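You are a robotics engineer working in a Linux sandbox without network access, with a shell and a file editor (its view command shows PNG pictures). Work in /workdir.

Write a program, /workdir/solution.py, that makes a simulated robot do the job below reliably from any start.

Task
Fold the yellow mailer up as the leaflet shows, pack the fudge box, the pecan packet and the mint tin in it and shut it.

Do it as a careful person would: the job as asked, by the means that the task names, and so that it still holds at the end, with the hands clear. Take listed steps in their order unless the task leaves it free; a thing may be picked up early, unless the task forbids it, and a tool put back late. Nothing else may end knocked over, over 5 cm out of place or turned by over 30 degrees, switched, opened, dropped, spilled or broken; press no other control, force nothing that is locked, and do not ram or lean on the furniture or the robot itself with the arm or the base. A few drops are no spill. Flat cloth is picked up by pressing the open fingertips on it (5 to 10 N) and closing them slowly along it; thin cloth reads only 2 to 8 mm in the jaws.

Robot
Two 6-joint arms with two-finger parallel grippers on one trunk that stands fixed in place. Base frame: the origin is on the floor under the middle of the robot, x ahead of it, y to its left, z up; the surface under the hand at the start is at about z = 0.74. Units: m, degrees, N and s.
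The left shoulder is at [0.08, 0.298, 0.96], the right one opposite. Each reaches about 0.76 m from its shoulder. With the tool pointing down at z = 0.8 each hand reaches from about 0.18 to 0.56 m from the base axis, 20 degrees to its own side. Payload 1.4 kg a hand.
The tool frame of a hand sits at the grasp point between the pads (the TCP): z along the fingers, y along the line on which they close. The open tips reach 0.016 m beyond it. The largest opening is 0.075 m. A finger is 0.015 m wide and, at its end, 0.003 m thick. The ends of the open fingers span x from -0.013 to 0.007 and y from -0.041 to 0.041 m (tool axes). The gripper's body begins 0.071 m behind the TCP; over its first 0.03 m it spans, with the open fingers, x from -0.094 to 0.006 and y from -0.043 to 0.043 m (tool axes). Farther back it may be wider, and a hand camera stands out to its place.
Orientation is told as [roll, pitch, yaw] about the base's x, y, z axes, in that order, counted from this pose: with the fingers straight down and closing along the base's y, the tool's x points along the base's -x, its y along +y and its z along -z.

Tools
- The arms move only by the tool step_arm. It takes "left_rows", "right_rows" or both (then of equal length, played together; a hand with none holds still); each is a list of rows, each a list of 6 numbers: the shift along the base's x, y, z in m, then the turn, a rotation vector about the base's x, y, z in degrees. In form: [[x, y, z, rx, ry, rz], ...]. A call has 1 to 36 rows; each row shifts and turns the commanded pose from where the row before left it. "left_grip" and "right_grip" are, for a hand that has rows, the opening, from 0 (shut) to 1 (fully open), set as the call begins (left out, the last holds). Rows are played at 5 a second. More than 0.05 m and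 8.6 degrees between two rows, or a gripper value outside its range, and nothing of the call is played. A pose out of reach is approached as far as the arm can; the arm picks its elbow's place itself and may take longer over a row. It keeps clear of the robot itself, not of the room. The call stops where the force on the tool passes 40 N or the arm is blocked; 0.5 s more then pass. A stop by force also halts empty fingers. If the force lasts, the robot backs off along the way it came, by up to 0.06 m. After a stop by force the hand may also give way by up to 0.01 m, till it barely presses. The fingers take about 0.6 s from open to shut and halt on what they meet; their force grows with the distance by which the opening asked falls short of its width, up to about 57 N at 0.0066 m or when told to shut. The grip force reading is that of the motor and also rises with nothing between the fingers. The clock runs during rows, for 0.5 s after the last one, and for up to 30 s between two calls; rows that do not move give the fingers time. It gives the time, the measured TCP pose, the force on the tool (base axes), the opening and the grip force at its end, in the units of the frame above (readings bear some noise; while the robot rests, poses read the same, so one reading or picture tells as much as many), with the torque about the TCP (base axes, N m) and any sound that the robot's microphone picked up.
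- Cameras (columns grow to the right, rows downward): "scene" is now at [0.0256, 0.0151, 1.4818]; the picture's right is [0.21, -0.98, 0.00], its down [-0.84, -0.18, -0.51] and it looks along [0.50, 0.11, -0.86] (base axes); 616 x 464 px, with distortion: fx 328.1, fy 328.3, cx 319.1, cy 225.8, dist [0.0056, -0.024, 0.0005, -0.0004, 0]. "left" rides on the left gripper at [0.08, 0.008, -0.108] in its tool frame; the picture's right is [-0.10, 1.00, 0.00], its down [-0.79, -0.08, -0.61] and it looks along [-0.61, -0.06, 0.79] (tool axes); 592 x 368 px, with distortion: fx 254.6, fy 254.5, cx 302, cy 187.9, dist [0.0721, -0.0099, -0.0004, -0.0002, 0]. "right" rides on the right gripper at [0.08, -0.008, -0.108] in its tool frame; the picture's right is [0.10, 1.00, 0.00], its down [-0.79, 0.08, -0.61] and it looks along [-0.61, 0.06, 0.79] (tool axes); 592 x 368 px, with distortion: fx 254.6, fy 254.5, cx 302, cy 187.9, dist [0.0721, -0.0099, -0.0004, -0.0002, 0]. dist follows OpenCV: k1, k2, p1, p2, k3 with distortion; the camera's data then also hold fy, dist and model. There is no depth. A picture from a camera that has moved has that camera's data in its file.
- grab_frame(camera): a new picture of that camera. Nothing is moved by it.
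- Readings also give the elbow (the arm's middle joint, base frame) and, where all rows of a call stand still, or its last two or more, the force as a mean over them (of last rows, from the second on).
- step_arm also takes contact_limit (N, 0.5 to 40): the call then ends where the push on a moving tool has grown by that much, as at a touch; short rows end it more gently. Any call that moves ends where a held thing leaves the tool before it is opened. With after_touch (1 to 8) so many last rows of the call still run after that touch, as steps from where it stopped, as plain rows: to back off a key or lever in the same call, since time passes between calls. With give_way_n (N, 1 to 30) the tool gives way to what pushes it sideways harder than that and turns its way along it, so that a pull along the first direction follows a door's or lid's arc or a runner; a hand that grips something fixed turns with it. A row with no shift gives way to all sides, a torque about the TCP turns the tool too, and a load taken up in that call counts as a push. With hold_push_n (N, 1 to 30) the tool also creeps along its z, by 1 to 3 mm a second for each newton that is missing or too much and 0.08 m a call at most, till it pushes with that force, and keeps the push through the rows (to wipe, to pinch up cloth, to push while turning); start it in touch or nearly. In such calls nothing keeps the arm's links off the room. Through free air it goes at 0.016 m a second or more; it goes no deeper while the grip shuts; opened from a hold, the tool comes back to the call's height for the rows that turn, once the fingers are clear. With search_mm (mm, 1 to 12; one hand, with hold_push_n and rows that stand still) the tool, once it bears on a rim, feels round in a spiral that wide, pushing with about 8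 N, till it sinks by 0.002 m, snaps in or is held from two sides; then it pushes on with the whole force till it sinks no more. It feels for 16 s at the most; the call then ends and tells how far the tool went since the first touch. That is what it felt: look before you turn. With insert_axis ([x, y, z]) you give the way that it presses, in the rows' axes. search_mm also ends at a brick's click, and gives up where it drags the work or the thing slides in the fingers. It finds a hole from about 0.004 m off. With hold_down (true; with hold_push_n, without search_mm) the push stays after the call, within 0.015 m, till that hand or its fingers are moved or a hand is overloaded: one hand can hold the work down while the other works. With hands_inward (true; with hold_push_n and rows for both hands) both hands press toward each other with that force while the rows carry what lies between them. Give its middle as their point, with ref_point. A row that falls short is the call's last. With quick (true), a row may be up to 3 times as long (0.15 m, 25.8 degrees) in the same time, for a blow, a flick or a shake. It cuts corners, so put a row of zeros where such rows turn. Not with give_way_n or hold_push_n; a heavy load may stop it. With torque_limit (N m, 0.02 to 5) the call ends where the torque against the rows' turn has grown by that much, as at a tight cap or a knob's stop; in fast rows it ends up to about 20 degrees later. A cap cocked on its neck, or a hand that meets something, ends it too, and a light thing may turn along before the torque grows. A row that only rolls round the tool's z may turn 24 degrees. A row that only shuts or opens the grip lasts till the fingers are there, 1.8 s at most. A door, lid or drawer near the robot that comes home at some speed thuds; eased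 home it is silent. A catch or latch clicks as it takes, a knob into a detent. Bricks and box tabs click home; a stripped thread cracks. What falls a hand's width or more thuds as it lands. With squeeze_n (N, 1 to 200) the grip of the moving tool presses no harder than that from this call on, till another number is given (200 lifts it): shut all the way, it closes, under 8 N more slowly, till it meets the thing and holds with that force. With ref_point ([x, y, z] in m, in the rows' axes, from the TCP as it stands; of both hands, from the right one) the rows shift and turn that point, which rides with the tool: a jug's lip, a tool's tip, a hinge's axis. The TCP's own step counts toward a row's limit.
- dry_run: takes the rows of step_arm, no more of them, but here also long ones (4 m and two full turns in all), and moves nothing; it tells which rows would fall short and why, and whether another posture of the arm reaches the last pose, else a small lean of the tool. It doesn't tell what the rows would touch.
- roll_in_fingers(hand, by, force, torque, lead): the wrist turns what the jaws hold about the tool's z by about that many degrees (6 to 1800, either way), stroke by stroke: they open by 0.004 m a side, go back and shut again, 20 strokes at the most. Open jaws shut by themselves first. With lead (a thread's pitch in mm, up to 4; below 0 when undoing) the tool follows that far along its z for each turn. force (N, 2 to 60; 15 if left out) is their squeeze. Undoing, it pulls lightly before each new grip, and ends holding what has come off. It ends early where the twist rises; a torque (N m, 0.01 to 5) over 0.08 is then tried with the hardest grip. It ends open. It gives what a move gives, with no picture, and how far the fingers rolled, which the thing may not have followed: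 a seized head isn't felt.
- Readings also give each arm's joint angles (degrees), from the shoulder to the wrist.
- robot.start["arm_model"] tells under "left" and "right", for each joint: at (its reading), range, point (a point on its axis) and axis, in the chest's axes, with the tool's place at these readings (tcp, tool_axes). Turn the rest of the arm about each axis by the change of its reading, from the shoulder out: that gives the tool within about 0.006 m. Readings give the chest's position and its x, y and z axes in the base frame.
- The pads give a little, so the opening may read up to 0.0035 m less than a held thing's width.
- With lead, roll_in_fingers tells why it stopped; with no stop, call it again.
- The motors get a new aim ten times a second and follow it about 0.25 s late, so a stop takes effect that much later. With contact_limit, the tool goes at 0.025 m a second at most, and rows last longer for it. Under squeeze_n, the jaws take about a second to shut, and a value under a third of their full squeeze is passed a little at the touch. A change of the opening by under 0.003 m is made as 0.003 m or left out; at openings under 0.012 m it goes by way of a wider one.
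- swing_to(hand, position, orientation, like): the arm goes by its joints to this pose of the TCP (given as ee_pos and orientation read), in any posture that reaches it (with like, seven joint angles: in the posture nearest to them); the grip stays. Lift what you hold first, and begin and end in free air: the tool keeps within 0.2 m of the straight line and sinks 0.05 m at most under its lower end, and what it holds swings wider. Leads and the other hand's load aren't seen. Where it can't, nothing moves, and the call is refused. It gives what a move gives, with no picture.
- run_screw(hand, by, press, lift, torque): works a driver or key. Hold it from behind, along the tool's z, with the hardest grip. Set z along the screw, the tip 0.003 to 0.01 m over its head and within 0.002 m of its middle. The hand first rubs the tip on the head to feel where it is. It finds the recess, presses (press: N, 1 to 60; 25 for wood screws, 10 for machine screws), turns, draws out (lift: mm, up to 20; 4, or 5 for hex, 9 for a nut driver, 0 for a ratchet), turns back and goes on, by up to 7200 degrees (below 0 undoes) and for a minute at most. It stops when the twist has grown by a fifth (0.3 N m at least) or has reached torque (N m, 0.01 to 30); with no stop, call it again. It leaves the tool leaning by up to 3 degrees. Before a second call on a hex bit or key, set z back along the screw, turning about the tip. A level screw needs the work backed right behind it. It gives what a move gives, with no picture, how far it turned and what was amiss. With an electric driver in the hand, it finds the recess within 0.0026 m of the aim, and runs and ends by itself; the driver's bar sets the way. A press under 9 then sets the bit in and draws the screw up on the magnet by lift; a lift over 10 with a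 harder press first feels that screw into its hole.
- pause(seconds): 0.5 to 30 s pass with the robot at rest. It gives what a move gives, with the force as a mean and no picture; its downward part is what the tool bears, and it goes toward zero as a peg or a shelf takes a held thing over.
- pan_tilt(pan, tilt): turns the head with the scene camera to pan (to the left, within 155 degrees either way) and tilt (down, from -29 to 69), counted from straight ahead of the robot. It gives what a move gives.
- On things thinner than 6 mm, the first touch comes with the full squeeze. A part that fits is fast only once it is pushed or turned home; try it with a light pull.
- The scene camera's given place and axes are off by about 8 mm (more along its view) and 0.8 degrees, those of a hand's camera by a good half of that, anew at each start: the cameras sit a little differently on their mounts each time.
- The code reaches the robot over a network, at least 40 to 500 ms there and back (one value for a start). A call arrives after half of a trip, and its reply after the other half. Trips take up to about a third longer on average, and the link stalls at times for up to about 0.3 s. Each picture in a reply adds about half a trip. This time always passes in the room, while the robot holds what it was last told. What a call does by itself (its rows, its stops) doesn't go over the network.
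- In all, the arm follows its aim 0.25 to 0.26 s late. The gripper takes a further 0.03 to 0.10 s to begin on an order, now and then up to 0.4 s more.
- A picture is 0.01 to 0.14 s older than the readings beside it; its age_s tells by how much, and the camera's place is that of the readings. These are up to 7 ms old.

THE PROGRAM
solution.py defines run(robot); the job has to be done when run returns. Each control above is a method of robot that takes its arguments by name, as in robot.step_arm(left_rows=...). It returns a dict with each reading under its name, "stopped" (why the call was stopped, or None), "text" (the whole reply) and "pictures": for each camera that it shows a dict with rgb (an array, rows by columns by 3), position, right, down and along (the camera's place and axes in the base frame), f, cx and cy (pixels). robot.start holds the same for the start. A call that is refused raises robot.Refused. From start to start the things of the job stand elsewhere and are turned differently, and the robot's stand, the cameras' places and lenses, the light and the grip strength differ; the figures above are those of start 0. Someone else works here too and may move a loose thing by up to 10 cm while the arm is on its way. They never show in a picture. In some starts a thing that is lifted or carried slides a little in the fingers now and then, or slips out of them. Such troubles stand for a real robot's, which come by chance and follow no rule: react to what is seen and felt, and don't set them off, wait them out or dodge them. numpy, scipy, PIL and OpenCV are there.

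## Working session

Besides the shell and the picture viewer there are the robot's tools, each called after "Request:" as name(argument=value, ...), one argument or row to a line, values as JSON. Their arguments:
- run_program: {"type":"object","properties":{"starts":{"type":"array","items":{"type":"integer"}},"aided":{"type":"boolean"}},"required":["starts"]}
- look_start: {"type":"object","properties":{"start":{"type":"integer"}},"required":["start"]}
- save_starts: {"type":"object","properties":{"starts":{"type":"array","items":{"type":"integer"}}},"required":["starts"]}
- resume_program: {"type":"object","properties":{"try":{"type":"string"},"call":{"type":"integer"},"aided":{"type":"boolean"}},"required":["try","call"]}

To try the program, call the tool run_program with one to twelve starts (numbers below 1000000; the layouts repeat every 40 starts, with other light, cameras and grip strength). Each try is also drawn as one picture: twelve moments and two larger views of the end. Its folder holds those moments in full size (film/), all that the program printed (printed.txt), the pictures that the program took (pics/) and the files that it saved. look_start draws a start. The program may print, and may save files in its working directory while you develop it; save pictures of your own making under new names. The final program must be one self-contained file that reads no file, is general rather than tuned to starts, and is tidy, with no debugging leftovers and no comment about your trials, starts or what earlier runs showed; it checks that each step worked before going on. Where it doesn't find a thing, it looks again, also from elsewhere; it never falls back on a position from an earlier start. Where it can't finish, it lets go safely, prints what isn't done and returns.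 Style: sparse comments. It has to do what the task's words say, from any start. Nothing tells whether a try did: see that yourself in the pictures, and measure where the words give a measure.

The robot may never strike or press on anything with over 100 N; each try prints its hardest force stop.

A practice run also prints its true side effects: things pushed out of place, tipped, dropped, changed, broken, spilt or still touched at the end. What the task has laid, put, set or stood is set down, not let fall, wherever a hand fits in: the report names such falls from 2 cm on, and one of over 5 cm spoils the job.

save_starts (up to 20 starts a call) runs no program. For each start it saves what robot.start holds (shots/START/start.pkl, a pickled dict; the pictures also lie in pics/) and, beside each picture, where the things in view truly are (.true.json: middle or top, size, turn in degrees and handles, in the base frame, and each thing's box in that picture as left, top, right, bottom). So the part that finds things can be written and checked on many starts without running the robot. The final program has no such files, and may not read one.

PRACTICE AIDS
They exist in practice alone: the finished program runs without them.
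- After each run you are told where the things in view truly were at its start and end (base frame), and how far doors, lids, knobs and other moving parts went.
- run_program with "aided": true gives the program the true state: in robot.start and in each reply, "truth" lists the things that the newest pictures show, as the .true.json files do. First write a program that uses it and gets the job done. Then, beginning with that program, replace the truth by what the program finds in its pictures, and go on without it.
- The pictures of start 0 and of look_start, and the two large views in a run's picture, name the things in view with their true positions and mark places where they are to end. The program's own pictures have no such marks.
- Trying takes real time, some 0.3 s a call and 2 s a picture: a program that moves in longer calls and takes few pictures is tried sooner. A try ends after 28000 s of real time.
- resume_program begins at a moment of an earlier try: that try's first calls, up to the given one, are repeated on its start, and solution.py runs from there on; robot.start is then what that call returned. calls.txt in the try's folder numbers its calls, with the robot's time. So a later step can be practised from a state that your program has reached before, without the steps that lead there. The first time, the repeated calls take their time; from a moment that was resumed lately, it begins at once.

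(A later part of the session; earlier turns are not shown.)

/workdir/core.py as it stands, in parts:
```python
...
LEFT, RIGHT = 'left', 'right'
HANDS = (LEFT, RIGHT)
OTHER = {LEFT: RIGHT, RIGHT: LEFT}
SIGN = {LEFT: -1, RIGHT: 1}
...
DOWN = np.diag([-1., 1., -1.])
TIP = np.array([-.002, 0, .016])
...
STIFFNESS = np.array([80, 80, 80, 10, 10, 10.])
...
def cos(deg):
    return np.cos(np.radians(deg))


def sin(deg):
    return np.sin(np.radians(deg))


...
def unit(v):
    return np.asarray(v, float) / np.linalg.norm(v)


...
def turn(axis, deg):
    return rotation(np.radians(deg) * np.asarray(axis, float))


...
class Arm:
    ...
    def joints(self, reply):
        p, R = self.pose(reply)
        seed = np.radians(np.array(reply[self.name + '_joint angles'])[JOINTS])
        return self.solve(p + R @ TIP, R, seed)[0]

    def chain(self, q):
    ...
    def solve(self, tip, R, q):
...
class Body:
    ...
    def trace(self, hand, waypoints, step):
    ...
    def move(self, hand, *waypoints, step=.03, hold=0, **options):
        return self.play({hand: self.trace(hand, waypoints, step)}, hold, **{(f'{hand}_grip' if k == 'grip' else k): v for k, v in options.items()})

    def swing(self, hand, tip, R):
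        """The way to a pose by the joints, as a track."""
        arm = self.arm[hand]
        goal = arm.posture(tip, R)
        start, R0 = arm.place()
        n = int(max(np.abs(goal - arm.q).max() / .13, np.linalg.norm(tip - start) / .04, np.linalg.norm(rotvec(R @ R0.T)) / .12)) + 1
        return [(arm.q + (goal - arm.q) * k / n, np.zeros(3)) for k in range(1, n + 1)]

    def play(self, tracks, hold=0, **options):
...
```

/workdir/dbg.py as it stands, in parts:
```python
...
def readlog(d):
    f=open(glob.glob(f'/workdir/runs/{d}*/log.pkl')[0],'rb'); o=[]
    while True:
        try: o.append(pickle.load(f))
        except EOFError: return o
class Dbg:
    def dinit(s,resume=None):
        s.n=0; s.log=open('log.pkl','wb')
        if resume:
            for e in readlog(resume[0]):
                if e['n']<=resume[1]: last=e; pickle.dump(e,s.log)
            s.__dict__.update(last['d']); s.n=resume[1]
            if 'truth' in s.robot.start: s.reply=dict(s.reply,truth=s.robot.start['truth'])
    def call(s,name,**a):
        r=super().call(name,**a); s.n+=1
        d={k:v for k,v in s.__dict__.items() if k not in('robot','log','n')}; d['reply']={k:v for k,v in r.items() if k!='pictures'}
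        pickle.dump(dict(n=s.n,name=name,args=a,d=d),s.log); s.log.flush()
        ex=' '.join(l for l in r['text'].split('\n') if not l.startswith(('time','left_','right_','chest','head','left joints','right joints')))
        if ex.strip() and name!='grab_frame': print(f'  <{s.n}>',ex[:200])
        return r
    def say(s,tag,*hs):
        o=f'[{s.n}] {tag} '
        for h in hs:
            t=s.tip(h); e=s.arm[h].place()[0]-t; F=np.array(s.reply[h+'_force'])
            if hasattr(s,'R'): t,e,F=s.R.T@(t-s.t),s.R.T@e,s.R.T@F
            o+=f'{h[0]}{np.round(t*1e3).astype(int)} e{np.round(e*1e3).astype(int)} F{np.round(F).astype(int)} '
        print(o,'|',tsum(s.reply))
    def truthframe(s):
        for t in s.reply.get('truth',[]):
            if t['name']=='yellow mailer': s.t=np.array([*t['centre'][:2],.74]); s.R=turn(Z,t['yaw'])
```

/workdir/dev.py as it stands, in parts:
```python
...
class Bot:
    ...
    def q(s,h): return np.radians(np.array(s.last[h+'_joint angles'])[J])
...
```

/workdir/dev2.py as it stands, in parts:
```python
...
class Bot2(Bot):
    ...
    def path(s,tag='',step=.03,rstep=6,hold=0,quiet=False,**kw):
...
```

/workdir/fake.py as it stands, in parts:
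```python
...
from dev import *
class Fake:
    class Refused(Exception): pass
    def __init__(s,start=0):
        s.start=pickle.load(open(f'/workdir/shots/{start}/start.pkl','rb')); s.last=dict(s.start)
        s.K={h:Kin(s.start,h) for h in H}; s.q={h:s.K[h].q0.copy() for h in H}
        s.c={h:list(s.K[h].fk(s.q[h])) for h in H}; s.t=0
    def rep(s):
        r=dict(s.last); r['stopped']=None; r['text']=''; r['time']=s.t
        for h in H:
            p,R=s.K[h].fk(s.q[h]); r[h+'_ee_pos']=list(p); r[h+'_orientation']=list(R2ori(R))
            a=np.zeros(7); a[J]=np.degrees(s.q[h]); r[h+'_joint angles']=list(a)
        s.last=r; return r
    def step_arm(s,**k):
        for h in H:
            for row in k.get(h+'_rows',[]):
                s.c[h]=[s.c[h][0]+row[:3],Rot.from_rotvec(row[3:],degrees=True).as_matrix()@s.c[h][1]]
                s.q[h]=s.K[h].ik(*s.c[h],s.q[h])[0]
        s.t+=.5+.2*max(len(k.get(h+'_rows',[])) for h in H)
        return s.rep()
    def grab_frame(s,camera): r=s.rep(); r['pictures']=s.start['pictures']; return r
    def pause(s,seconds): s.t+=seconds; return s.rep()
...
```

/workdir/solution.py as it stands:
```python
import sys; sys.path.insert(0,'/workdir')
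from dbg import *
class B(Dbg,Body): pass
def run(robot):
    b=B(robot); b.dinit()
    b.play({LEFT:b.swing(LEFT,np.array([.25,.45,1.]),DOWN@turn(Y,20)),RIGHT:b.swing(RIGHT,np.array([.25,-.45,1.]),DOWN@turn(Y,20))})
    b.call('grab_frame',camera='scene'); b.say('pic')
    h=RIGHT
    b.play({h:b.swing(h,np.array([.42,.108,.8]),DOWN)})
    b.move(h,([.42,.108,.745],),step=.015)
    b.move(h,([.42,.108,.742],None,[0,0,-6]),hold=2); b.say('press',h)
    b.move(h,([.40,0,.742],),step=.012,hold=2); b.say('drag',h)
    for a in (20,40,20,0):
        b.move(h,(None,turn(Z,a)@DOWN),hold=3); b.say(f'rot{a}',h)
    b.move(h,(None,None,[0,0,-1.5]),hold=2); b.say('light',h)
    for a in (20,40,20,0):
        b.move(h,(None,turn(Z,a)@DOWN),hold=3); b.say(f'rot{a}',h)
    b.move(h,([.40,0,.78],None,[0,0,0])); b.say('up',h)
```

Request:
run_program(
  starts=[0],
  aided=true,
)

```text
start 0: the program crashed; ended at 0 s after 0 calls; force stops 0; side effects: none; picture: runs/016_start0/film.png
truly, at the start (base frame, m): yellow mailer middle [0.4, 0.108, 0.741], turned -89.0 degrees; fudge box middle [0.301, 0.407, 0.749], turned -158.0 degrees; yellow mailer inside top [0.404, 0.108, 0.743], turned -89.0 degrees; pecan packet middle [0.553, 0.327, 0.748], turned -106.0 degrees; mint tin middle [0.438, -0.321, 0.748], turned 178.0 degrees; yellow mailer right front ear middle [0.317, -0.007, 0.741], turned to -0.0 degrees (shut 90.0, open 0.0); yellow mailer left front ear middle [0.313, 0.22, 0.741], turned to -0.0 degrees (shut 90.0, open 0.0); yellow mailer right outer wall middle [0.402, -0.018, 0.741], turned to -0.0 degrees (shut 90.0, open 0.0); yellow mailer front wall middle [0.314, 0.106, 0.741], turned to 0.0 degrees (shut 90.0, open 0.0); yellow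 mailer right wall top middle [0.403, -0.054, 0.741], turned to 0.0 degrees (shut 90.0, open 0.0); yellow mailer left wall top middle [0.398, 0.27, 0.741], turned to 0.0 degrees (shut 90.0, open 0.0); yellow mailer right inner wall middle [0.403, -0.089, 0.741], turned to 0.0 degrees (shut 90.0, open 0.0); yellow mailer left inner wall middle [0.397, 0.305, 0.741], turned to 0.0 degrees (shut 90.0, open 0.0); yellow mailer left outer wall middle [0.398, 0.234, 0.741], turned to -0.0 degrees (shut 90.0, open 0.0); yellow mailer left back ear middle [0.483, 0.223, 0.741], turned to 0.0 degrees (shut 90.0, open 0.0); yellow mailer right back ear middle [0.487, -0.004, 0.741], turned to 0.0 degrees (shut 90.0, open 0.0)
truly, at the end (base frame, m): yellow mailer middle [0.4, 0.108, 0.741], turned -89.0 degrees; fudge box middle [0.301, 0.407, 0.749], turned -158.0 degrees; yellow mailer inside top [0.404, 0.108, 0.743], turned -89.0 degrees; pecan packet middle [0.553, 0.327, 0.748], turned -106.0 degrees; mint tin middle [0.438, -0.321, 0.748], turned 178.0 degrees; yellow mailer right front ear middle [0.317, -0.007, 0.741], turned to -0.0 degrees (shut 90.0, open 0.0); yellow mailer left front ear middle [0.313, 0.22, 0.741], turned to -0.0 degrees (shut 90.0, open 0.0); yellow mailer right outer wall middle [0.402, -0.018, 0.741], turned to -0.0 degrees (shut 90.0, open 0.0); yellow mailer front wall middle [0.314, 0.106, 0.741], turned to 0.0 degrees (shut 90.0, open 0.0); yellow mailer right wall top middle [0.403, -0.054, 0.741], turned to 0.0 degrees (shut 90.0, open 0.0); yellow mailer left wall top middle [0.398, 0.27, 0.741], turned to 0.0 degrees (shut 90.0, open 0.0); yellow mailer right inner wall middle [0.403, -0.089, 0.741], turned to 0.0 degrees (shut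 90.0, open 0.0); yellow mailer left inner wall middle [0.397, 0.305, 0.741], turned to 0.0 degrees (shut 90.0, open 0.0); yellow mailer left outer wall middle [0.398, 0.234, 0.741], turned to -0.0 degrees (shut 90.0, open 0.0); yellow mailer left back ear middle [0.483, 0.223, 0.741], turned to 0.0 degrees (shut 90.0, open 0.0); yellow mailer right back ear middle [0.487, -0.004, 0.741], turned to 0.0 degrees (shut 90.0, open 0.0)
truly, parts that move: yellow mailer right front ear turns from 90 (shut) to 0 (open) degrees: -0 at the start, -0 to -0 on the way, -0 at the end; yellow mailer left front ear turns from 90 (shut) to 0 (open) degrees: -0 at the start, -0 to -0 on the way, -0 at the end; yellow mailer right outer wall turns from 90 (shut) to 0 (open) degrees: -0 at the start, -0 to -0 on the way, -0 at the end; yellow mailer front wall turns from 90 (shut) to 0 (open) degrees: 0 at the start, 0 to 0 on the way, 0 at the end; yellow mailer right wall top turns from 90 (shut) to 0 (open) degrees: 0 at the start, 0 to 0 on the way, 0 at the end; yellow mailer left wall top turns from 90 (shut) to 0 (open) degrees: 0 at the start, 0 to 0 on the way, 0 at the end; yellow mailer right inner wall turns from 90 (shut) to 0 (open) degrees: 0 at the start, 0 to 0 on the way, 0 at the end; yellow mailer left inner wall turns from 90 (shut) to 0 (open) degrees: 0 at the start, 0 to 0 on the way, 0 at the end
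Traceback (most recent call last):
  File "solution.py", line 6, in run
    b.play({LEFT:b.swing(LEFT,np.array([.25,.45,1.]),DOWN@turn(Y,20)),RIGHT:b.swing(RIGHT,np.array([.25,-.45,1.]),DOWN@turn(Y,20))})
                 ~~~~~~~^^^^^^^^^^^^^^^^^^^^^^^^^^^^^^^^^^^^^^^^^^^^^
  File "/workdir/core.py", line 157, in swing
    goal = arm.posture(tip, R)
  File "/workdir/core.py", line 111, in posture
    raise OutOfReach(f'the {self.name} hand cannot reach {np.round(tip, 3)}')
core.OutOfReach: the left hand cannot reach [0.25 0.45 1.  ]
```

```bash
cd /workdir; sed -i 's/DOWN@turn(Y,20)/turn(Y,-20)@DOWN/g' solution.py; python3 fake.py | tail -2
```

```text
[2] pic  | Traceback (most recent call last):
  File "/workdir/fake.py", line 26, in <module>
    os.chdir('/workdir/tmp'); f=Fake(int(sys.argv[1]) if len(sys.argv)>1 else 0); runpy.run_path('/workdir/solution.py')['run'](f); print('ok t',f.t)
                                                                                  ~~~~~~~~~~~~~~~~~~~~~~~~~~~~~~~~~~~~~~~~~~~~~^^^
  File "/workdir/solution.py", line 9, in run
    b.play({h:b.swing(h,np.array([.42,.108,.8]),DOWN)})
              ~~~~~~~^^^^^^^^^^^^^^^^^^^^^^^^^^^^^^^^
  File "/workdir/core.py", line 157, in swing
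    goal = arm.posture(tip, R)
  File "/workdir/core.py", line 111, in posture
    raise OutOfReach(f'the {self.name} hand cannot reach {np.round(tip, 3)}')
core.OutOfReach: the right hand cannot reach [0.42  0.108 0.8  ]
```

```bash
cd /workdir; sed -i 's/h=RIGHT/h=LEFT/; s/\[.42,.108/[.40,.108/g; s/\[.40,0,/[.38,0,/g' solution.py; python3 fake.py 2>&1| tail -2
```

```text
[16] up l[384  -2 791] e[ -4   2 -11] F[ 0  1 -1]  | 
ok t 28.89999999999999
```

Request:
run_program(
  starts=[0],
  aided=true,
)

```text
start 0: the program ran to its end; ended at 32 s after 16 calls; force stops 0; side effects: none; picture: runs/017_start0/film.png
truly, at the start (base frame, m): yellow mailer middle [0.4, 0.108, 0.741], turned -89.0 degrees; fudge box middle [0.301, 0.407, 0.749], turned -158.0 degrees; yellow mailer inside top [0.404, 0.108, 0.743], turned -89.0 degrees; pecan packet middle [0.553, 0.327, 0.748], turned -106.0 degrees; mint tin middle [0.438, -0.321, 0.748], turned 178.0 degrees; yellow mailer right front ear middle [0.317, -0.007, 0.741], turned to -0.0 degrees (shut 90.0, open 0.0); yellow mailer left front ear middle [0.313, 0.22, 0.741], turned to -0.0 degrees (shut 90.0, open 0.0); yellow mailer right outer wall middle [0.402, -0.018, 0.741], turned to -0.0 degrees (shut 90.0, open 0.0); yellow mailer front wall middle [0.314, 0.106, 0.741], turned to 0.0 degrees (shut 90.0, open 0.0); yellow mailer right wall top middle [0.403, -0.054, 0.741], turned to 0.0 degrees (shut 90.0, open 0.0); yellow mailer left wall top middle [0.398, 0.27, 0.741], turned to 0.0 degrees (shut 90.0, open 0.0); yellow mailer right inner wall middle [0.403, -0.089, 0.741], turned to 0.0 degrees (shut 90.0, open 0.0); yellow mailer left inner wall middle [0.397, 0.305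, 0.741], turned to 0.0 degrees (shut 90.0, open 0.0); yellow mailer left outer wall middle [0.398, 0.234, 0.741], turned to -0.0 degrees (shut 90.0, open 0.0); yellow mailer left back ear middle [0.483, 0.223, 0.741], turned to 0.0 degrees (shut 90.0, open 0.0); yellow mailer right back ear middle [0.487, -0.004, 0.741], turned to 0.0 degrees (shut 90.0, open 0.0)
truly, at the end (base frame, m): yellow mailer middle [0.387, 0.039, 0.742], turned -86.0 degrees; fudge box middle [0.301, 0.407, 0.749], turned -158.0 degrees; yellow mailer inside top [0.391, 0.039, 0.743], turned -86.0 degrees; pecan packet middle [0.553, 0.327, 0.748], turned -106.0 degrees; mint tin middle [0.438, -0.321, 0.748], turned 178.0 degrees; yellow mailer front wall middle [0.301, 0.032, 0.742], turned to 0.1 degrees (shut 90.0, open 0.0); yellow mailer right outer wall middle [0.396, -0.087, 0.742], turned to 0.0 degrees (shut 90.0, open 0.0); yellow mailer back wall middle [0.474, 0.045, 0.741], turned to -0.0 degrees (shut 90.0, open 0.0); yellow mailer right front ear middle [0.311, -0.081, 0.742], turned to 0.0 degrees (shut 90.0, open 0.0); yellow mailer right back ear middle [0.48, -0.069, 0.742], turned to 0.0 degrees (shut 90.0, open 0.0); yellow mailer right wall top middle [0.399, -0.123, 0.742], turned to 0.0 degrees (shut 90.0, open 0.0); yellow mailer left outer wall middle [0.378, 0.164, 0.742], turned to 0.0 degrees (shut 90.0, open 0.0); yellow mailer right inner wall middle [0.401, -0.158, 0.742], turned to 0.0 degrees (shut 90.0, open 0.0); yellow mailer left front ear middle [0.294, 0.146, 0.742], turned to 0.0 degrees (shut 90.0, open 0.0); yellow mailer left back ear middle [0.464, 0.158, 0.742], turned to 0.3 degrees (shut 90.0, open 0.0); yellow mailer lid middle [0.558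, 0.051, 0.742], turned to 0.0 degrees (shut 90.0, open 0.0)
truly, parts that move: yellow mailer right front ear turns from 90 (shut) to 0 (open) degrees: -0 at the start, -0 to -0 on the way, 0 at the end; yellow mailer left front ear turns from 90 (shut) to 0 (open) degrees: -0 at the start, -0 to -0 on the way, 0 at the end; yellow mailer right outer wall turns from 90 (shut) to 0 (open) degrees: -0 at the start, -0 to -0 on the way, 0 at the end; yellow mailer front wall turns from 90 (shut) to 0 (open) degrees: 0 at the start, 0 to 0.2 on the way, 0.1 at the end; yellow mailer right wall top turns from 90 (shut) to 0 (open) degrees: 0 at the start, 0 to 0 on the way, 0 at the end; yellow mailer left wall top turns from 90 (shut) to 0 (open) degrees: 0 at the start, -0.1 to 0 on the way, -0.1 at the end; yellow mailer right inner wall turns from 90 (shut) to 0 (open) degrees: 0 at the start, 0 to 0 on the way, 0 at the end; yellow mailer left inner wall turns from 90 (shut) to 0 (open) degrees: 0 at the start, 0 to 0 on the way, 0 at the end
[2] pic  | M[0.4, 0.108, 0.741] y-89 t0 
[5] press l[398 108 742] e[2 0 0] F[ 1  1 10]  | M[0.4, 0.108, 0.741] y-89 t0 
[6] drag l[388  16 746] e[ -8 -16  -4] F[0 5 9]  | M[0.388, 0.046, 0.741] y-85 t0 
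[7] rot20 l[376  16 746] e[  4 -16  -4] F[1 3 9]  | M[0.388, 0.046, 0.741] y-85 t0 
[8] rot40 l[367  11 746] e[ 13 -11  -4] F[-2  1  9]  | M[0.388, 0.046, 0.741] y-85 t0 
[9] rot20 l[376  14 746] e[  4 -14  -4] F[-1  4  8]  | M[0.388, 0.045, 0.741] y-85 t0 
[10] rot0 l[389  12 746] e[ -9 -12  -4] F[0 4 8]  | M[0.388, 0.045, 0.741] y-85 t0 
[11] light l[386   8 746] e[-6 -8 -4] F[0 2 3]  | M[0.386, 0.041, 0.741] y-86 t0 
[12] rot20 l[377   8 746] e[ 3 -8 -4] F[0 0 4]  | M[0.386, 0.041, 0.741] y-85 t0 
[13] rot40 l[370   1 746] e[10 -1 -4] F[ 0 -2  4]  | M[0.387, 0.041, 0.741] y-85 t0 
[14] rot20 l[382   1 745] e[-2 -1 -3] F[-2  2  2]  | M[0.389, 0.039, 0.741] y-85 t0 
[15] rot0 l[386  -1 745] e[-6  1 -3] F[-1  2  3]  | M[0.387, 0.038, 0.741] y-86 t0 
[16] up l[383   1 776] e[-3 -1  4] F[ 1  1 -1]  | M[0.387, 0.039, 0.742] y-86 t0
```

```bash
cd /workdir; cat > solution.py <<'E'
import sys; sys.path.insert(0,'/workdir')
from dbg import *
class B(Dbg,Body): pass
def run(robot):
    b=B(robot); b.dinit(('017',16))
    b.call('grab_frame',camera='scene')
    h=LEFT; R=turn(Y,-20)@DOWN
    b.move(h,([.39,.04,.77],R),grip=0,hold=2)
    b.move(h,([.39,.04,.745],),step=.015)
    for N in (3,8):
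        b.move(h,([.39,.04,.742],None,[0,0,-N]),hold=2); b.say('press',h)
        for y in (.08,.12,.08,.04):
            b.move(h,([.39,y,.742],),step=.006,hold=1); b.say('drag',h)
    b.move(h,([.39,.04,.78],None,[0,0,0]),([.39,.165,.77],),([.39,.165,.745],))
    b.play({RIGHT:b.swing(RIGHT,np.array([.39,-.085,.79]),R)},right_grip=0)
    b.move(RIGHT,([.39,-.085,.745],),step=.015)
    def W(a,s): return (np.array([.39,.04,.742])+turn(Z,a)@[0,-s*.125,0],None,[0,0,-5])
    b.play({h:b.trace(h,[W(0,SIGN[h])],.01) for h in HANDS},hold=2); b.say('press',*HANDS)
    for A in ((10,20,30),(20,10,0),(-10,-20,-30),(-20,-10,0)):
        b.play({h:b.trace(h,[W(a,SIGN[h]) for a in A],.008) for h in HANDS},hold=1); b.say(f'rot{A[-1]}',*HANDS)
E
python3 fake.py 2>&1| tail -2
```

```text
[37] rot0 l[287 441 941] e[ 103 -276 -199] F[ 0  1 -1] r[288 147 702] e[ 102 -232   40] F[0 0 0]  | 
ok t 39.400000000000006
```

Request:
resume_program(
  try="017_start0",
  call=16,
  aided=true,
)

```text
start 0: the program ran to its end; ended at 74 s after 21 calls; force stops 0; side effects: care box right side is still touched; care box left side is still touched; picture: runs/018_start0/film.png
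truly, at the start (base frame, m): yellow mailer middle [0.4, 0.108, 0.741], turned -89.0 degrees; fudge box middle [0.301, 0.407, 0.749], turned -158.0 degrees; yellow mailer inside top [0.404, 0.108, 0.743], turned -89.0 degrees; pecan packet middle [0.553, 0.327, 0.748], turned -106.0 degrees; mint tin middle [0.438, -0.321, 0.748], turned 178.0 degrees; yellow mailer right front ear middle [0.317, -0.007, 0.741], turned to -0.0 degrees (shut 90.0, open 0.0); yellow mailer left front ear middle [0.313, 0.22, 0.741], turned to -0.0 degrees (shut 90.0, open 0.0); yellow mailer right outer wall middle [0.402, -0.018, 0.741], turned to -0.0 degrees (shut 90.0, open 0.0); yellow mailer front wall middle [0.314, 0.106, 0.741], turned to 0.0 degrees (shut 90.0, open 0.0); yellow mailer right wall top middle [0.403, -0.054, 0.741], turned to 0.0 degrees (shut 90.0, open 0.0); yellow mailer left wall top middle [0.398, 0.27, 0.741], turned to 0.0 degrees (shut 90.0, open 0.0); yellow mailer right inner wall middle [0.403, -0.089, 0.741], turned to 0.0 degrees (shut 90.0, open 0.0); yellow mailer left inner wall middle [0.397, 0.305, 0.741], turned to 0.0 degrees (shut 90.0, open 0.0); yellow mailer left outer wall middle [0.398, 0.234, 0.741], turned to -0.0 degrees (shut 90.0, open 0.0); yellow mailer left back ear middle [0.483, 0.223, 0.741], turned to 0.0 degrees (shut 90.0, open 0.0); yellow mailer right back ear middle [0.487, -0.004, 0.741], turned to 0.0 degrees (shut 90.0, open 0.0)
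truly, at the end (base frame, m): yellow mailer middle [0.414, 0.055, 0.742], turned -92.0 degrees; fudge box middle [0.301, 0.407, 0.749], turned -158.0 degrees; yellow mailer inside top [0.418, 0.055, 0.743], turned -92.0 degrees; pecan packet middle [0.553, 0.327, 0.748], turned -106.0 degrees; mint tin middle [0.438, -0.321, 0.748], turned 178.0 degrees; yellow mailer right front ear middle [0.325, -0.056, 0.742], turned to 0.0 degrees (shut 90.0, open 0.0); yellow mailer left outer wall middle [0.418, 0.181, 0.741], turned to -0.0 degrees (shut 90.0, open 0.0); yellow mailer right outer wall middle [0.409, -0.071, 0.741], turned to -0.0 degrees (shut 90.0, open 0.0); yellow mailer left front ear middle [0.333, 0.171, 0.742], turned to 0.1 degrees (shut 90.0, open 0.0); yellow mailer left wall top middle [0.42, 0.216, 0.742], turned to 0.3 degrees (shut 90.0, open 0.0); yellow mailer right wall top middle [0.408, -0.107, 0.741], turned to 0.4 degrees (shut 90.0, open 0.0); yellow mailer right inner wall middle [0.407, -0.142, 0.742], turned to 0.0 degrees (shut 90.0, open 0.0); yellow mailer left inner wall middle [0.421, 0.252, 0.742], turned to 0.0 degrees (shut 90.0, open 0.0); yellow mailer left back ear middle [0.503, 0.165, 0.742], turned to 0.3 degrees (shut 90.0, open 0.0); yellow mailer front wall middle [0.328, 0.058, 0.742], turned to 0.2 degrees (shut 90.0, open 0.0); yellow mailer right back ear middle [0.495, -0.062, 0.742], turned to 0.2 degrees (shut 90.0, open 0.0)
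truly, parts that move: yellow mailer right front ear turns from 90 (shut) to 0 (open) degrees: -0 at the start, -0 to 0.1 on the way, 0 at the end; yellow mailer left front ear turns from 90 (shut) to 0 (open) degrees: -0 at the start, -0 to 0.1 on the way, 0.1 at the end; yellow mailer right outer wall turns from 90 (shut) to 0 (open) degrees: -0 at the start, -0 to 0.1 on the way, -0 at the end; yellow mailer front wall turns from 90 (shut) to 0 (open) degrees: 0 at the start, 0 to 0.2 on the way, 0.2 at the end; yellow mailer right wall top turns from 90 (shut) to 0 (open) degrees: 0 at the start, 0 to 0.6 on the way, 0.4 at the end; yellow mailer left wall top turns from 90 (shut) to 0 (open) degrees: 0 at the start, -0.1 to 0.3 on the way, 0.3 at the end; yellow mailer right inner wall turns from 90 (shut) to 0 (open) degrees: 0 at the start, 0 to 0 on the way, 0 at the end; yellow mailer left inner wall turns from 90 (shut) to 0 (open) degrees: 0 at the start, 0 to 0 on the way, 0 at the end
[20] press l[388  43 746] e[ 2 -3 -4] F[-2  1 11]  | M[0.387, 0.039, 0.741] y-86 t0 
[21] drag l[392  62 747] e[-2 18 -5] F[ 1 -3  4]  | M[0.39, 0.049, 0.741] y-87 t0 
[22] drag l[393 105 746] e[-3 15 -4] F[ 1 -3  4]  | M[0.391, 0.078, 0.741] y-89 t0 
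[23] drag l[391  98 746] e[ -1 -18  -4] F[-1  3  7]  | M[0.391, 0.077, 0.741] y-89 t0 
[24] drag l[391  60 746] e[ -1 -20  -4] F[-2  4  6]  | M[0.392, 0.048, 0.741] y-87 t0 
[25] press l[390  60 745] e[  0 -20  -3] F[-1  5 13]  | M[0.392, 0.048, 0.741] y-87 t0 
[26] drag l[393  65 746] e[-3 15 -4] F[ 0 -3  8]  | M[0.392, 0.048, 0.741] y-87 t0 
[27] drag l[392  98 745] e[-2 22 -3] F[ 1 -5  4]  | M[0.392, 0.072, 0.741] y-88 t0 
[28] drag l[390  94 745] e[  0 -14  -3] F[-1  4 13]  | M[0.392, 0.073, 0.741] y-88 t0 
[29] drag l[389  83 745] e[  1 -43  -3] F[-1  6 13]  | M[0.391, 0.067, 0.741] y-88 t0 
[33] press l[384 171 744] e[ 6 -6 -2] F[-2  1 12] r[382 -86 742] e[8 1 0] F[-3  0 12]  | M[0.388, 0.06, 0.741] y-87 t0 
[34] rot30 l[343 155 746] e[-15  -6  -4] F[2 1 4] r[414 -79 742] e[39 11  0] F[-7 -3 13]  | M[0.39, 0.064, 0.741] y-76 t0 
[35] rot0 l[351 160 743] e[39  5 -1] F[-8 -2 16] r[400 -82 741] e[-10  -3   1] F[4 1 2]  | M[0.39, 0.062, 0.741] y-79 t0 
[36] rot-30 l[401 158 743] e[52 -9 -1] F[-7  1 15] r[339 -71 742] e[-11   3   0] F[2 1 1]  | M[0.402, 0.051, 0.741] y-98 t0 
[37] rot0 l[398 158 745] e[-8  7 -3] F[ 2 -2  5] r[367 -74 741] e[ 23 -11   1] F[-5  2  7]  | M[0.414, 0.055, 0.742] y-92 t0
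```

```bash
cd /workdir; cat > steps.py <<'E'
from core import *

TABLE = .74


def hand_axes(back, camera):
    """Tool axes from the direction fingertip to wrist and the side on which the camera is to be."""
    z = -unit(back)
    x = unit(camera - z * (z @ camera))
    return np.array([x, np.cross(z, x), z]).T


def slope(elevation, azimuth):
    return np.array([cos(elevation) * cos(azimuth), cos(elevation) * sin(azimuth), sin(elevation)])


class Job(Body):
    def point(self, hand, x, y, z):
        """A point of the mailer's frame in mm, with x toward this hand's side."""
        return self.t + self.R @ [SIGN[hand] * x, y, z] / 1000

    def vector(self, hand, x, y, z):
        return self.R @ [SIGN[hand] * x, y, z]

    def axes(self, hand, elevation, azimuth, camera=(0, -1, 0)):
        return hand_axes(self.vector(hand, *slope(elevation, azimuth)), self.vector(hand, *camera))

    def leaning(self, hand, tip, lean):
        home = self.arm[hand].points[0] - tip
        azimuth = np.degrees(np.arctan2(home[1], home[0]))
        return hand_axes(slope(90 - lean, azimuth), slope(0, azimuth))

    def steer(self, goal, angle, diagonal):
        corner = np.array([.1445, .0615 * diagonal, 0])
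        ends = sorted((self.R @ corner, -self.R @ corner), key=lambda v: -(turn(Z, angle / 2) @ v)[1])
        n = int(max(abs(angle) / 6, np.linalg.norm(goal - self.t) / .015)) + 1
        ways = {}
        for h, end in zip(HANDS, ends):
            out = self.R @ np.sign(self.R.T @ end).round() * [1, 1, 0] / 1.414
            way = []
            for u in np.arange(n + 1) / n:
                W = turn(Z, angle * u)
                tip = self.t + u * (goal - self.t) + W @ end
                reach = np.linalg.norm((tip - self.arm[h].points[0])[:2])
                way.append((tip, self.leaning(h, tip, np.interp(reach, [.5, .62], [20, 42])), W @ out * -1 - 1.5 * Z))
            ways[h] = way, way[0][0] + .012 * out, W @ out
        self.play({h: self.swing(h, w[1] + .05 * Z, w[0][0][1]) for h, w in ways.items()}, left_grip=0, right_grip=0)
        self.play({h: self.trace(h, [(w[1] + .008 * Z,), (w[1], None, -1.5 * Z)], .015) for h, w in ways.items()}, 1)
        self.say('down', *HANDS)
        self.play({h: self.trace(h, w[0][:1], .005) for h, w in ways.items()}, 1)
        self.say('in', *HANDS)
        self.play({h: self.trace(h, w[0][1:], .05) for h, w in ways.items()}, 2)
        self.say('moved', *HANDS)
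        self.play({h: self.trace(h, [(w[0][-1][0] + .012 * w[2], None, -Z), (w[0][-1][0] + .015 * w[2] + .05 * Z, None, 0 * Z)], .02) for h, w in ways.items()})
        self.say('off')
E
cat > solution.py <<'E'
import sys; sys.path.insert(0,'/workdir')
from dbg import *
from steps import *
class B(Dbg,Job): pass
def run(robot):
    b=B(robot); b.dinit(('017',2))
    b.truthframe()
    if not hasattr(b,'R'): b.R=turn(Z,-89); b.t=np.array([.4,.108,.74])
    b.steer(np.array([.41,0.02,.74]),-40,1); b.truthframe()
    b.steer(np.array([.38,0,.74]),-90-np.degrees(np.arctan2(b.R[1,0],b.R[0,0])),-1)
E
python3 fake.py 2>&1| tail -2
```

```text
[12] off  | 
ok t 18.000000000000004
```

Request:
resume_program(
  try="017_start0",
  call=2,
  aided=true,
)

```text
start 0: the program crashed; ended at 17 s after 7 calls; force stops 1, the hardest at 40 N; side effects: none; picture: runs/019_start0/film.png
truly, at the start (base frame, m): yellow mailer middle [0.4, 0.108, 0.741], turned -89.0 degrees; fudge box middle [0.301, 0.407, 0.749], turned -158.0 degrees; yellow mailer inside top [0.404, 0.108, 0.743], turned -89.0 degrees; pecan packet middle [0.553, 0.327, 0.748], turned -106.0 degrees; mint tin middle [0.438, -0.321, 0.748], turned 178.0 degrees; yellow mailer right front ear middle [0.317, -0.007, 0.741], turned to -0.0 degrees (shut 90.0, open 0.0); yellow mailer left front ear middle [0.313, 0.22, 0.741], turned to -0.0 degrees (shut 90.0, open 0.0); yellow mailer right outer wall middle [0.402, -0.018, 0.741], turned to -0.0 degrees (shut 90.0, open 0.0); yellow mailer front wall middle [0.314, 0.106, 0.741], turned to 0.0 degrees (shut 90.0, open 0.0); yellow mailer right wall top middle [0.403, -0.054, 0.741], turned to 0.0 degrees (shut 90.0, open 0.0);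 yellow mailer left wall top middle [0.398, 0.27, 0.741], turned to 0.0 degrees (shut 90.0, open 0.0); yellow mailer right inner wall middle [0.403, -0.089, 0.741], turned to 0.0 degrees (shut 90.0, open 0.0); yellow mailer left inner wall middle [0.397, 0.305, 0.741], turned to 0.0 degrees (shut 90.0, open 0.0); yellow mailer left outer wall middle [0.398, 0.234, 0.741], turned to -0.0 degrees (shut 90.0, open 0.0); yellow mailer left back ear middle [0.483, 0.223, 0.741], turned to 0.0 degrees (shut 90.0, open 0.0); yellow mailer right back ear middle [0.487, -0.004, 0.741], turned to 0.0 degrees (shut 90.0, open 0.0)
truly, at the end (base frame, m): yellow mailer middle [0.405, 0.046, 0.742], turned -104.0 degrees; fudge box middle [0.301, 0.407, 0.749], turned -158.0 degrees; yellow mailer inside top [0.409, 0.045, 0.743], turned -104.0 degrees; pecan packet middle [0.553, 0.327, 0.748], turned -106.0 degrees; mint tin middle [0.438, -0.321, 0.748], turned 178.0 degrees; yellow mailer right front ear middle [0.295, -0.042, 0.742], turned to 0.1 degrees (shut 90.0, open 0.0); yellow mailer left back ear middle [0.516, 0.135, 0.742], turned to 0.0 degrees (shut 90.0, open 0.0); yellow mailer left wall top middle [0.446, 0.203, 0.742], turned to 0.2 degrees (shut 90.0, open 0.0); yellow mailer left outer wall middle [0.437, 0.169, 0.742], turned to -0.0 degrees (shut 90.0, open 0.0); yellow mailer left inner wall middle [0.455, 0.237, 0.742], turned to 0.3 degrees (shut 90.0, open 0.0); yellow mailer right wall top middle [0.365, -0.11, 0.742], turned to -0.0 degrees (shut 90.0, open 0.0); yellow mailer right outer wall middle [0.374, -0.076, 0.742], turned to 0.0 degrees (shut 90.0, open 0.0); yellow mailer right inner wall middle [0.356, -0.144, 0.742], turned to 0.1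 degrees (shut 90.0, open 0.0); yellow mailer left lid wing middle [0.598, 0.106, 0.742], turned to 0.1 degrees (shut 90.0, open 0.0); yellow mailer left front ear middle [0.351, 0.178, 0.742], turned to 0.0 degrees (shut 90.0, open 0.0); yellow mailer back wall middle [0.489, 0.025, 0.742], turned to 0.0 degrees (shut 90.0, open 0.0)
truly, parts that move: yellow mailer right front ear turns from 90 (shut) to 0 (open) degrees: -0 at the start, -0 to 0.1 on the way, 0.1 at the end; yellow mailer left front ear turns from 90 (shut) to 0 (open) degrees: -0 at the start, -0 to -0 on the way, 0 at the end; yellow mailer right outer wall turns from 90 (shut) to 0 (open) degrees: -0 at the start, -0 to -0 on the way, 0 at the end; yellow mailer front wall turns from 90 (shut) to 0 (open) degrees: 0 at the start, 0 to 0 on the way, 0 at the end; yellow mailer right wall top turns from 90 (shut) to 0 (open) degrees: 0 at the start, -0.1 to 0.7 on the way, -0 at the end; yellow mailer left wall top turns from 90 (shut) to 0 (open) degrees: 0 at the start, 0 to 0.2 on the way, 0.2 at the end; yellow mailer right inner wall turns from 90 (shut) to 0 (open) degrees: 0 at the start, 0 to 0.1 on the way, 0.1 at the end; yellow mailer left inner wall turns from 90 (shut) to 0 (open) degrees: 0 at the start, 0 to 0.3 on the way, 0.3 at the end
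[4] down l[-156  -84    1] e[ 3 14 -1] F[-1 -4 17] r[153  65   2] e[ 0  5 -2] F[ 0 -1  5]  | M[0.4, 0.108, 0.742] y-89 t0 
[5] in l[-154  -83    1] e[ 9 21 -1] F[-3 -7 16] r[149  63   2] e[-5 -2 -2] F[1 2 3]  | M[0.4, 0.11, 0.742] y-89 t0 
[6] moved l[-140  -70    0] e[ 78 124   0] F[-10 -13  17] r[233 -35   0] e[ 5 -3  0] F[-1  1  1]  | M[0.376, 0.075, 0.742] y-97 t0 
[7] off  | M[0.406, 0.047, 0.742] y-105 t0 
  <9> stops so far: 1, the hardest at 40 N stopped in row 5 (right hand): the force on the tool passed its limit at 40 N (the readings are from after the stop); the commanded pose is now the measured one
Traceback (most recent call last):
  File "solution.py", line 10, in run
    b.steer(np.array([.38,0,.74]),-90-np.degrees(np.arctan2(b.R[1,0],b.R[0,0])),-1)
    ~~~~~~~^^^^^^^^^^^^^^^^^^^^^^^^^^^^^^^^^^^^^^^^^^^^^^^^^^^^^^^^^^^^^^^^^^^^^^^^
  File "/workdir/steps.py", line 48, in steer
    self.play({h: self.trace(h, [(w[1] + .008 * Z,), (w[1], None, -1.5 * Z)], .015) for h, w in ways.items()}, 1)
    ~~~~~~~~~^^^^^^^^^^^^^^^^^^^^^^^^^^^^^^^^^^^^^^^^^^^^^^^^^^^^^^^^^^^^^^^^^^^^^^^^^^^^^^^^^^^^^^^^^^^^^^^^^^^^
  File "/workdir/core.py", line 188, in play
    raise Trouble(self.reply['stopped'])
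core.Trouble: stopped in row 5 (right hand): the force on the tool passed its limit at 40 N (the readings are from after the stop); the commanded pose is now the measured one
```

```bash
cd /workdir; cat > tmp/an3.py <<'E'
import sys; sys.path.insert(0,'/workdir')
from dbg import *
L=readlog(sys.argv[1]); a,b=int(sys.argv[2]),int(sys.argv[3])
np.set_printoptions(precision=2,suppress=True,linewidth=200)
for e in L:
    if not a<=e['n']<=b or e['name']!='step_arm': continue
    for h in HANDS:
        if h+'_rows' not in e['args']: continue
        A=e['d']['arm'][h]; r=e['d']['reply']; qm=A.joints(r); p,R=A.command; qc=A.solve(p+R@TIP,R,qm)[0]
        tip,Rm,ax,lev=A.chain(qm); F=np.array(r[h+'_force']); T=np.array(r[h+'_ft_torque'])
        tau=np.cross(ax,tip-Rm@TIP-(tip-np.cross(lev,ax)*0)+0)@F*0+(lev-np.cross(ax,Rm@TIP))@F+ax@T
        print(e['n'],h[0],'q',np.degrees(qm).round().astype(int),'dq',np.degrees(qc-qm),'drag',A.drag,'tau',-tau,'K dq',STIFFNESS*(qc-qm))
E
python3 tmp/an3.py 019 3 8; cat runs/019*/calls.txt | cut -c1-150
```

```text
3 l q [  9   6 144  12  90  -2] dq [ 0.23  0.26  0.81 -1.09  0.52  0.89] drag [ 1.  1.  1. -1.  1.  1.] tau [ 0.07  0.16  0.18  0.03 -0.04  0.05] K dq [ 0.32  0.36  1.13 -0.19  0.09  0.16]
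3 r q [32 45 83 32 89 -1] dq [ 0.09  0.91 -1.07 -0.52  0.93  0.84] drag [ 1.  1. -1. -1.  1.  1.] tau [ 0.18 -0.34 -0.71 -0.5  -0.02  0.01] K dq [ 0.12  1.27 -1.49 -0.09  0.16  0.15]
4 l q [  9  15 147   0  90  -1] dq [ 0.18  2.42  0.6  -3.57  0.44  0.76] drag [ 1.  1.  1. -1.  1.  1.] tau [ 0.05  2.88  0.6  -0.66 -0.07  0.03] K dq [ 0.25  3.38  0.83 -0.62  0.08  0.13]
4 r q [32 50 85 26 90 -1] dq [-0.06  1.8   1.23 -1.67  0.6   0.52] drag [ 1.  1.  1. -1.  1.  1.] tau [-0.52  2.12  0.89 -0.09  0.22 -0.01] K dq [-0.09  2.52  1.72 -0.29  0.1   0.09]
5 l q [ 10  17 145   3  91  -1] dq [ 0.8   2.33 -0.89 -6.13 -0.75  1.76] drag [ 1.  1. -1.  1.  1.  1.] tau [ 0.38  2.07 -0.95 -1.53 -0.32  0.13] K dq [ 1.12  3.25 -1.24 -1.07 -0.13  0.31]
5 r q [33 50 86 25 91  0] dq [ 0.96 -0.41  1.6  -0.91 -0.97  1.11] drag [ 1. -1.  1. -1.  1.  1.] tau [ 0.77  1.52  1.23  0.45 -0.31  0.12] K dq [ 1.34 -0.57  2.24 -0.16 -0.17  0.19]
6 l q [ 17  38 113  38  98  -1] dq [  1.87   1.81  -4.96 -24.49  -8.4    1.89] drag [ 1.    1.   -1.    1.    0.99  0.97] tau [ 1.93  0.98 -5.01 -5.04 -1.38  0.26] K dq [ 2.61  2.53 -6.92 -4.28 -1.47  0.33]
6 r q [ 29  28 127   4  90   1] dq [-0.36 -0.9   1.05  0.06  0.01  0.37] drag [-1. -1.  1. -1.  1.  1.] tau [-0.18  0.64  0.78  0.37  0.11 -0.02] K dq [-0.51 -1.25  1.47  0.01  0.    0.06]
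7 l q [ 16  30 109  21  89  -2] dq [ 0.25 -0.99 -1.06  1.48 -0.66 -0.43] drag [-1. -1. -1.  1. -1. -1.] tau [-0.01 -0.13 -0.02  0.06  0.02 -0.02] K dq [ 0.35 -1.38 -1.48  0.26 -0.11 -0.07]
7 r q [ 26  19 125  15  89  -2] dq [-0.33 -1.42  0.11  1.23 -0.45 -0.75] drag [-1. -1. -1.  1. -1. -1.] tau [-0.08 -0.38 -0.36 -0.1   0.05 -0.02] K dq [-0.46 -1.98  0.15  0.21 -0.08 -0.13]
8 l q [15 41 89 29 90 -1] dq [-0.24  1.25 -0.89  1.77  0.67  0.88] drag [-1.  1. -1.  1.  1.  1.] tau [-0.25 -0.43 -0.59 -0.3   0.13 -0.01] K dq [-0.34  1.75 -1.25  0.31  0.12  0.15]
8 r q [ 42  15 131  14  90   0] dq [ 0.54 -0.82  0.56 -0.87  1.3   1.04] drag [ 1. -1.  1. -1.  1.  1.] tau [ 0.01  0.11  0.4   0.2  -0.04 -0.02] K dq [ 0.75 -1.14  0.78 -0.15  0.23  0.18]
1 3.0 s step_arm
2 3.1 s grab_frame
3 7.3 s step_arm
4 9.0 s step_arm
5 10.5 s step_arm
6 12.9 s step_arm
7 14.4 s step_arm
8 15.6 s step_arm
9 17.3 s step_arm
```

View /workdir/runs/019_start0/film.png

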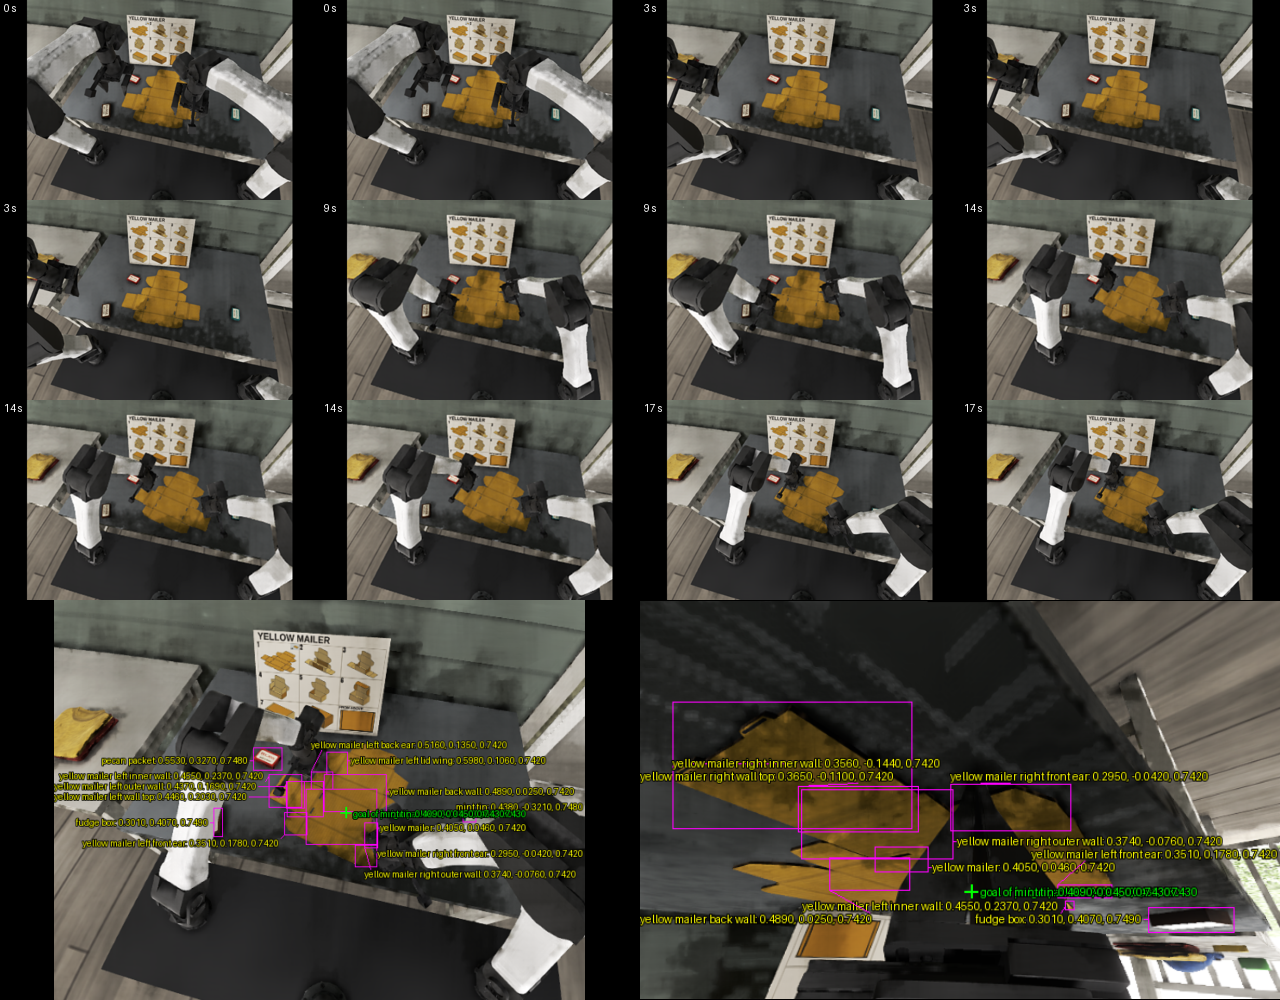

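```bash
cd /workdir; cat > steps.py <<'E'
from core import *

TABLE = .74
MM = .001


def hand_axes(back, camera):
    """Tool axes from the direction fingertip to wrist and the side on which the camera is to be."""
    z = -unit(back)
    x = unit(camera - z * (z @ camera))
    return np.array([x, np.cross(z, x), z]).T


def slope(elevation, azimuth):
    return np.array([cos(elevation) * cos(azimuth), cos(elevation) * sin(azimuth), sin(elevation)])


class Job(Body):
    def point(self, side, x, y, z):
        """A point of the mailer's frame in mm, with x toward that side."""
        return self.t + MM * self.vector(side, x, y, z)

    def vector(self, side, x, y, z):
        return self.R @ [SIGN[side] * x, y, z]

    def axes(self, side, elevation, azimuth, camera=(0, -1, 0)):
        return hand_axes(self.vector(side, *slope(elevation, azimuth)), self.vector(side, *camera))

    def homeward(self, hand, tip):
        return unit((self.arm[hand].points[0] - tip) * [1, 1, 0])

    def hover(self, hand, tip, R, grip=0, above=.04):
        self.play({hand: self.swing(hand, tip + above * Z, R)}, **{hand + '_grip': grip})

    def pin(self, hand, tip, R, force=9):
        self.hover(hand, tip, R)
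        self.move(hand, (tip + .006 * Z,), step=.02, hold=1)
        self.move(hand, (tip,), (None, None, -force * Z), step=.004, hold=1)
        self.say('pin', hand)

    def unpin(self, hand, up=.05):
        self.arm[hand].q = self.arm[hand].joints(self.reply)
        self.move(hand, (None, None, 0 * Z), (self.tip(hand) + up * Z,))

    def flip(self, hand, edge, inward, radius, R, angle):
        """Raises a flat panel by its edge; returns the way of the fingertip as a function of the angle."""
        start = edge - .009 * inward
        self.hover(hand, start, R)
        self.move(hand, (start + .006 * Z,), step=.02, hold=2)
        self.move(hand, (start - .002 * Z,), step=.003, hold=1)
        self.say('down', hand)
        start = self.tip(hand)
        home = self.homeward(hand, edge)
        way = unit(inward - home * min(0, home @ inward))
        goal = start + way * ((edge - start) @ inward + .002) / (way @ inward)
        self.move(hand, (start, None, -1.5 * Z), (goal, None, 2 * way - 1.5 * Z), (None, None, 3 * inward - Z), step=.004, hold=1)
        self.say('edge', hand)
        hinge = self.tip(hand) + radius * inward

        def arc(a):
            r = radius - .012 * np.clip((a - 45) / 35, 0, 1)
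            out = Z * sin(a) - inward * cos(a)
            return hinge + r * out, None, -3 * out * np.clip((80 - a) / 35, 0, 1)
        self.move(hand, *map(arc, np.linspace(5, 40, 6)), step=.01)
        self.say('40', hand)
        self.move(hand, *map(arc, np.linspace(48, angle, int((angle - 48) / 9) + 2)), step=.01, hold=1)
        self.say('flipped', hand)
        return arc

    def raise_ear(self, hand, side, angle):
        self.pin(OTHER[hand], self.point(side, -40, 85, 3), self.axes(OTHER[side], 65, -50))
        inward = self.vector(side, -1, 0, 0)
        arc = self.flip(hand, self.point(side, 138.5, 82, 0), inward, .048, self.axes(side, 82, 0), angle)
        self.move(hand, (arc(angle)[0] - .05 * inward,), (arc(angle)[0] - .06 * inward + .04 * Z,))
        self.say('off', hand)

    def raise_back(self, hand):
        pin = OTHER[hand]
        self.pin(pin, self.point(pin, 55, -25, 3), self.axes(pin, 38, -15))

        def way(a, x, f=0):
            tip = self.point(hand, x, 54 + 40 * cos(a) + 4 * sin(a), max(0, 2 + 40 * sin(a) - 4 * cos(a)))
            R = self.axes(hand, np.interp(a, [0, 20, 40, 60, 80, 100, 135], [36, 32, 25, 22, 22, 26, 32]), np.interp(a, [40, 100], [-15, 5]))
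            return tip, R, self.vector(hand, -f, 0, 0)
        self.hover(hand, *way(0, 145)[:2])
        self.move(hand, (self.point(hand, 145, 94, 6),), step=.02, hold=2)
        self.move(hand, (self.point(hand, 112, 94, 4),), step=.008)
        self.say('under', hand)
        self.move(hand, way(0, 94, 2), step=.004, hold=1)
        self.say('hook', hand)
        for A in ((5, 10, 15, 20), (30, 40, 50), (60, 70, 80), (90, 100, 110), (120, 128, 136)):
            self.move(hand, *[way(a, np.interp(a, [5, 30], [94, 78]), np.interp(a, [20, 50], [2, 0])) for a in A], step=.01, hold=1)
            self.say(f'back {A[-1]}', hand, pin)
        self.call('pause', seconds=10)
        self.say('dwell')
        self.move(hand, *[way(a, 78) for a in (120, 100, 80, 62)], step=.02)
        self.move(hand, (way(62, 170)[0],), (way(62, 190)[0] + .05 * Z,))
        self.say('free')
E
cat > solution.py <<'E'
import sys; sys.path.insert(0,'/workdir')
from dbg import *
from steps import *
class B(Dbg,Job): pass
def run(robot):
    b=B(robot); b.dinit(('017',2))
    b.truthframe()
    if not hasattr(b,'R'): b.R=turn(Z,-89); b.t=np.array([.4,.108,.74])
    h=LEFT
    b.raise_ear(h,LEFT,100); b.unpin(RIGHT); b.truthframe()
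    b.hover(RIGHT,np.array([.3,-.3,.85]),turn(Y,-20)@DOWN)
    p=b.point(h,97,85,18); R=b.axes(h,90,0)
    b.hover(h,p,R,grip=1,above=.05)
    b.move(h,(p,),step=.02,hold=1)
    b.move(h,(p,),grip=0,hold=3); b.say('pinch',h); print(b.reply['left_grip_width'])
    p=b.point(h,90,85,18); d=np.array([.38,0,.74])-b.t
    b.move(h,(p+.004*Z,),(p+d+.004*Z,),(p+d,),step=.015,hold=2); b.say('moved',h)
    b.move(h,(None,),grip=.8,hold=2); b.move(h,(p+d+.06*Z,)); b.say('rel',h)
    b.truthframe()
    if 'truth' not in b.reply: b.t=np.array([.38,0,.74])
    b.raise_back(h)
E
python3 fake.py 2>&1| tail -2
```

```text
    raise OutOfReach(f'the {hand} hand cannot reach {np.round(goal[0], 3)}')
core.OutOfReach: the right hand cannot reach [0.292 0.183 0.73 ]
```

```bash
cd /workdir; python3 - <<'E'
s=open('dbg.py').read()
s=s.replace("""            if 'truth' in s.robot.start: s.reply=dict(s.reply,truth=s.robot.start['truth'])
""","""            if 'truth' in s.robot.start: s.reply=dict(s.reply,truth=s.robot.start['truth'])
            if hasattr(s.robot,'fake'):
                s.reply=dict(s.reply); s.reply.pop('truth',0)
                for h in HANDS: s.robot.c[h]=list(s.arm[h].command); s.robot.q[h]=s.arm[h].q
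        s.fake=hasattr(s.robot,'fake')
""").replace("not in('robot','log','n')","not in('robot','log','n','fake')")
open('dbg.py','w').write(s)
s=open('fake.py').read().replace("class Fake:","class Fake:\n    fake=True")
open('fake.py','w').write(s)
E
python3 fake.py 2>&1| tail -2
```

```text
[35] free  | 
ok t 64.99999999999999
```

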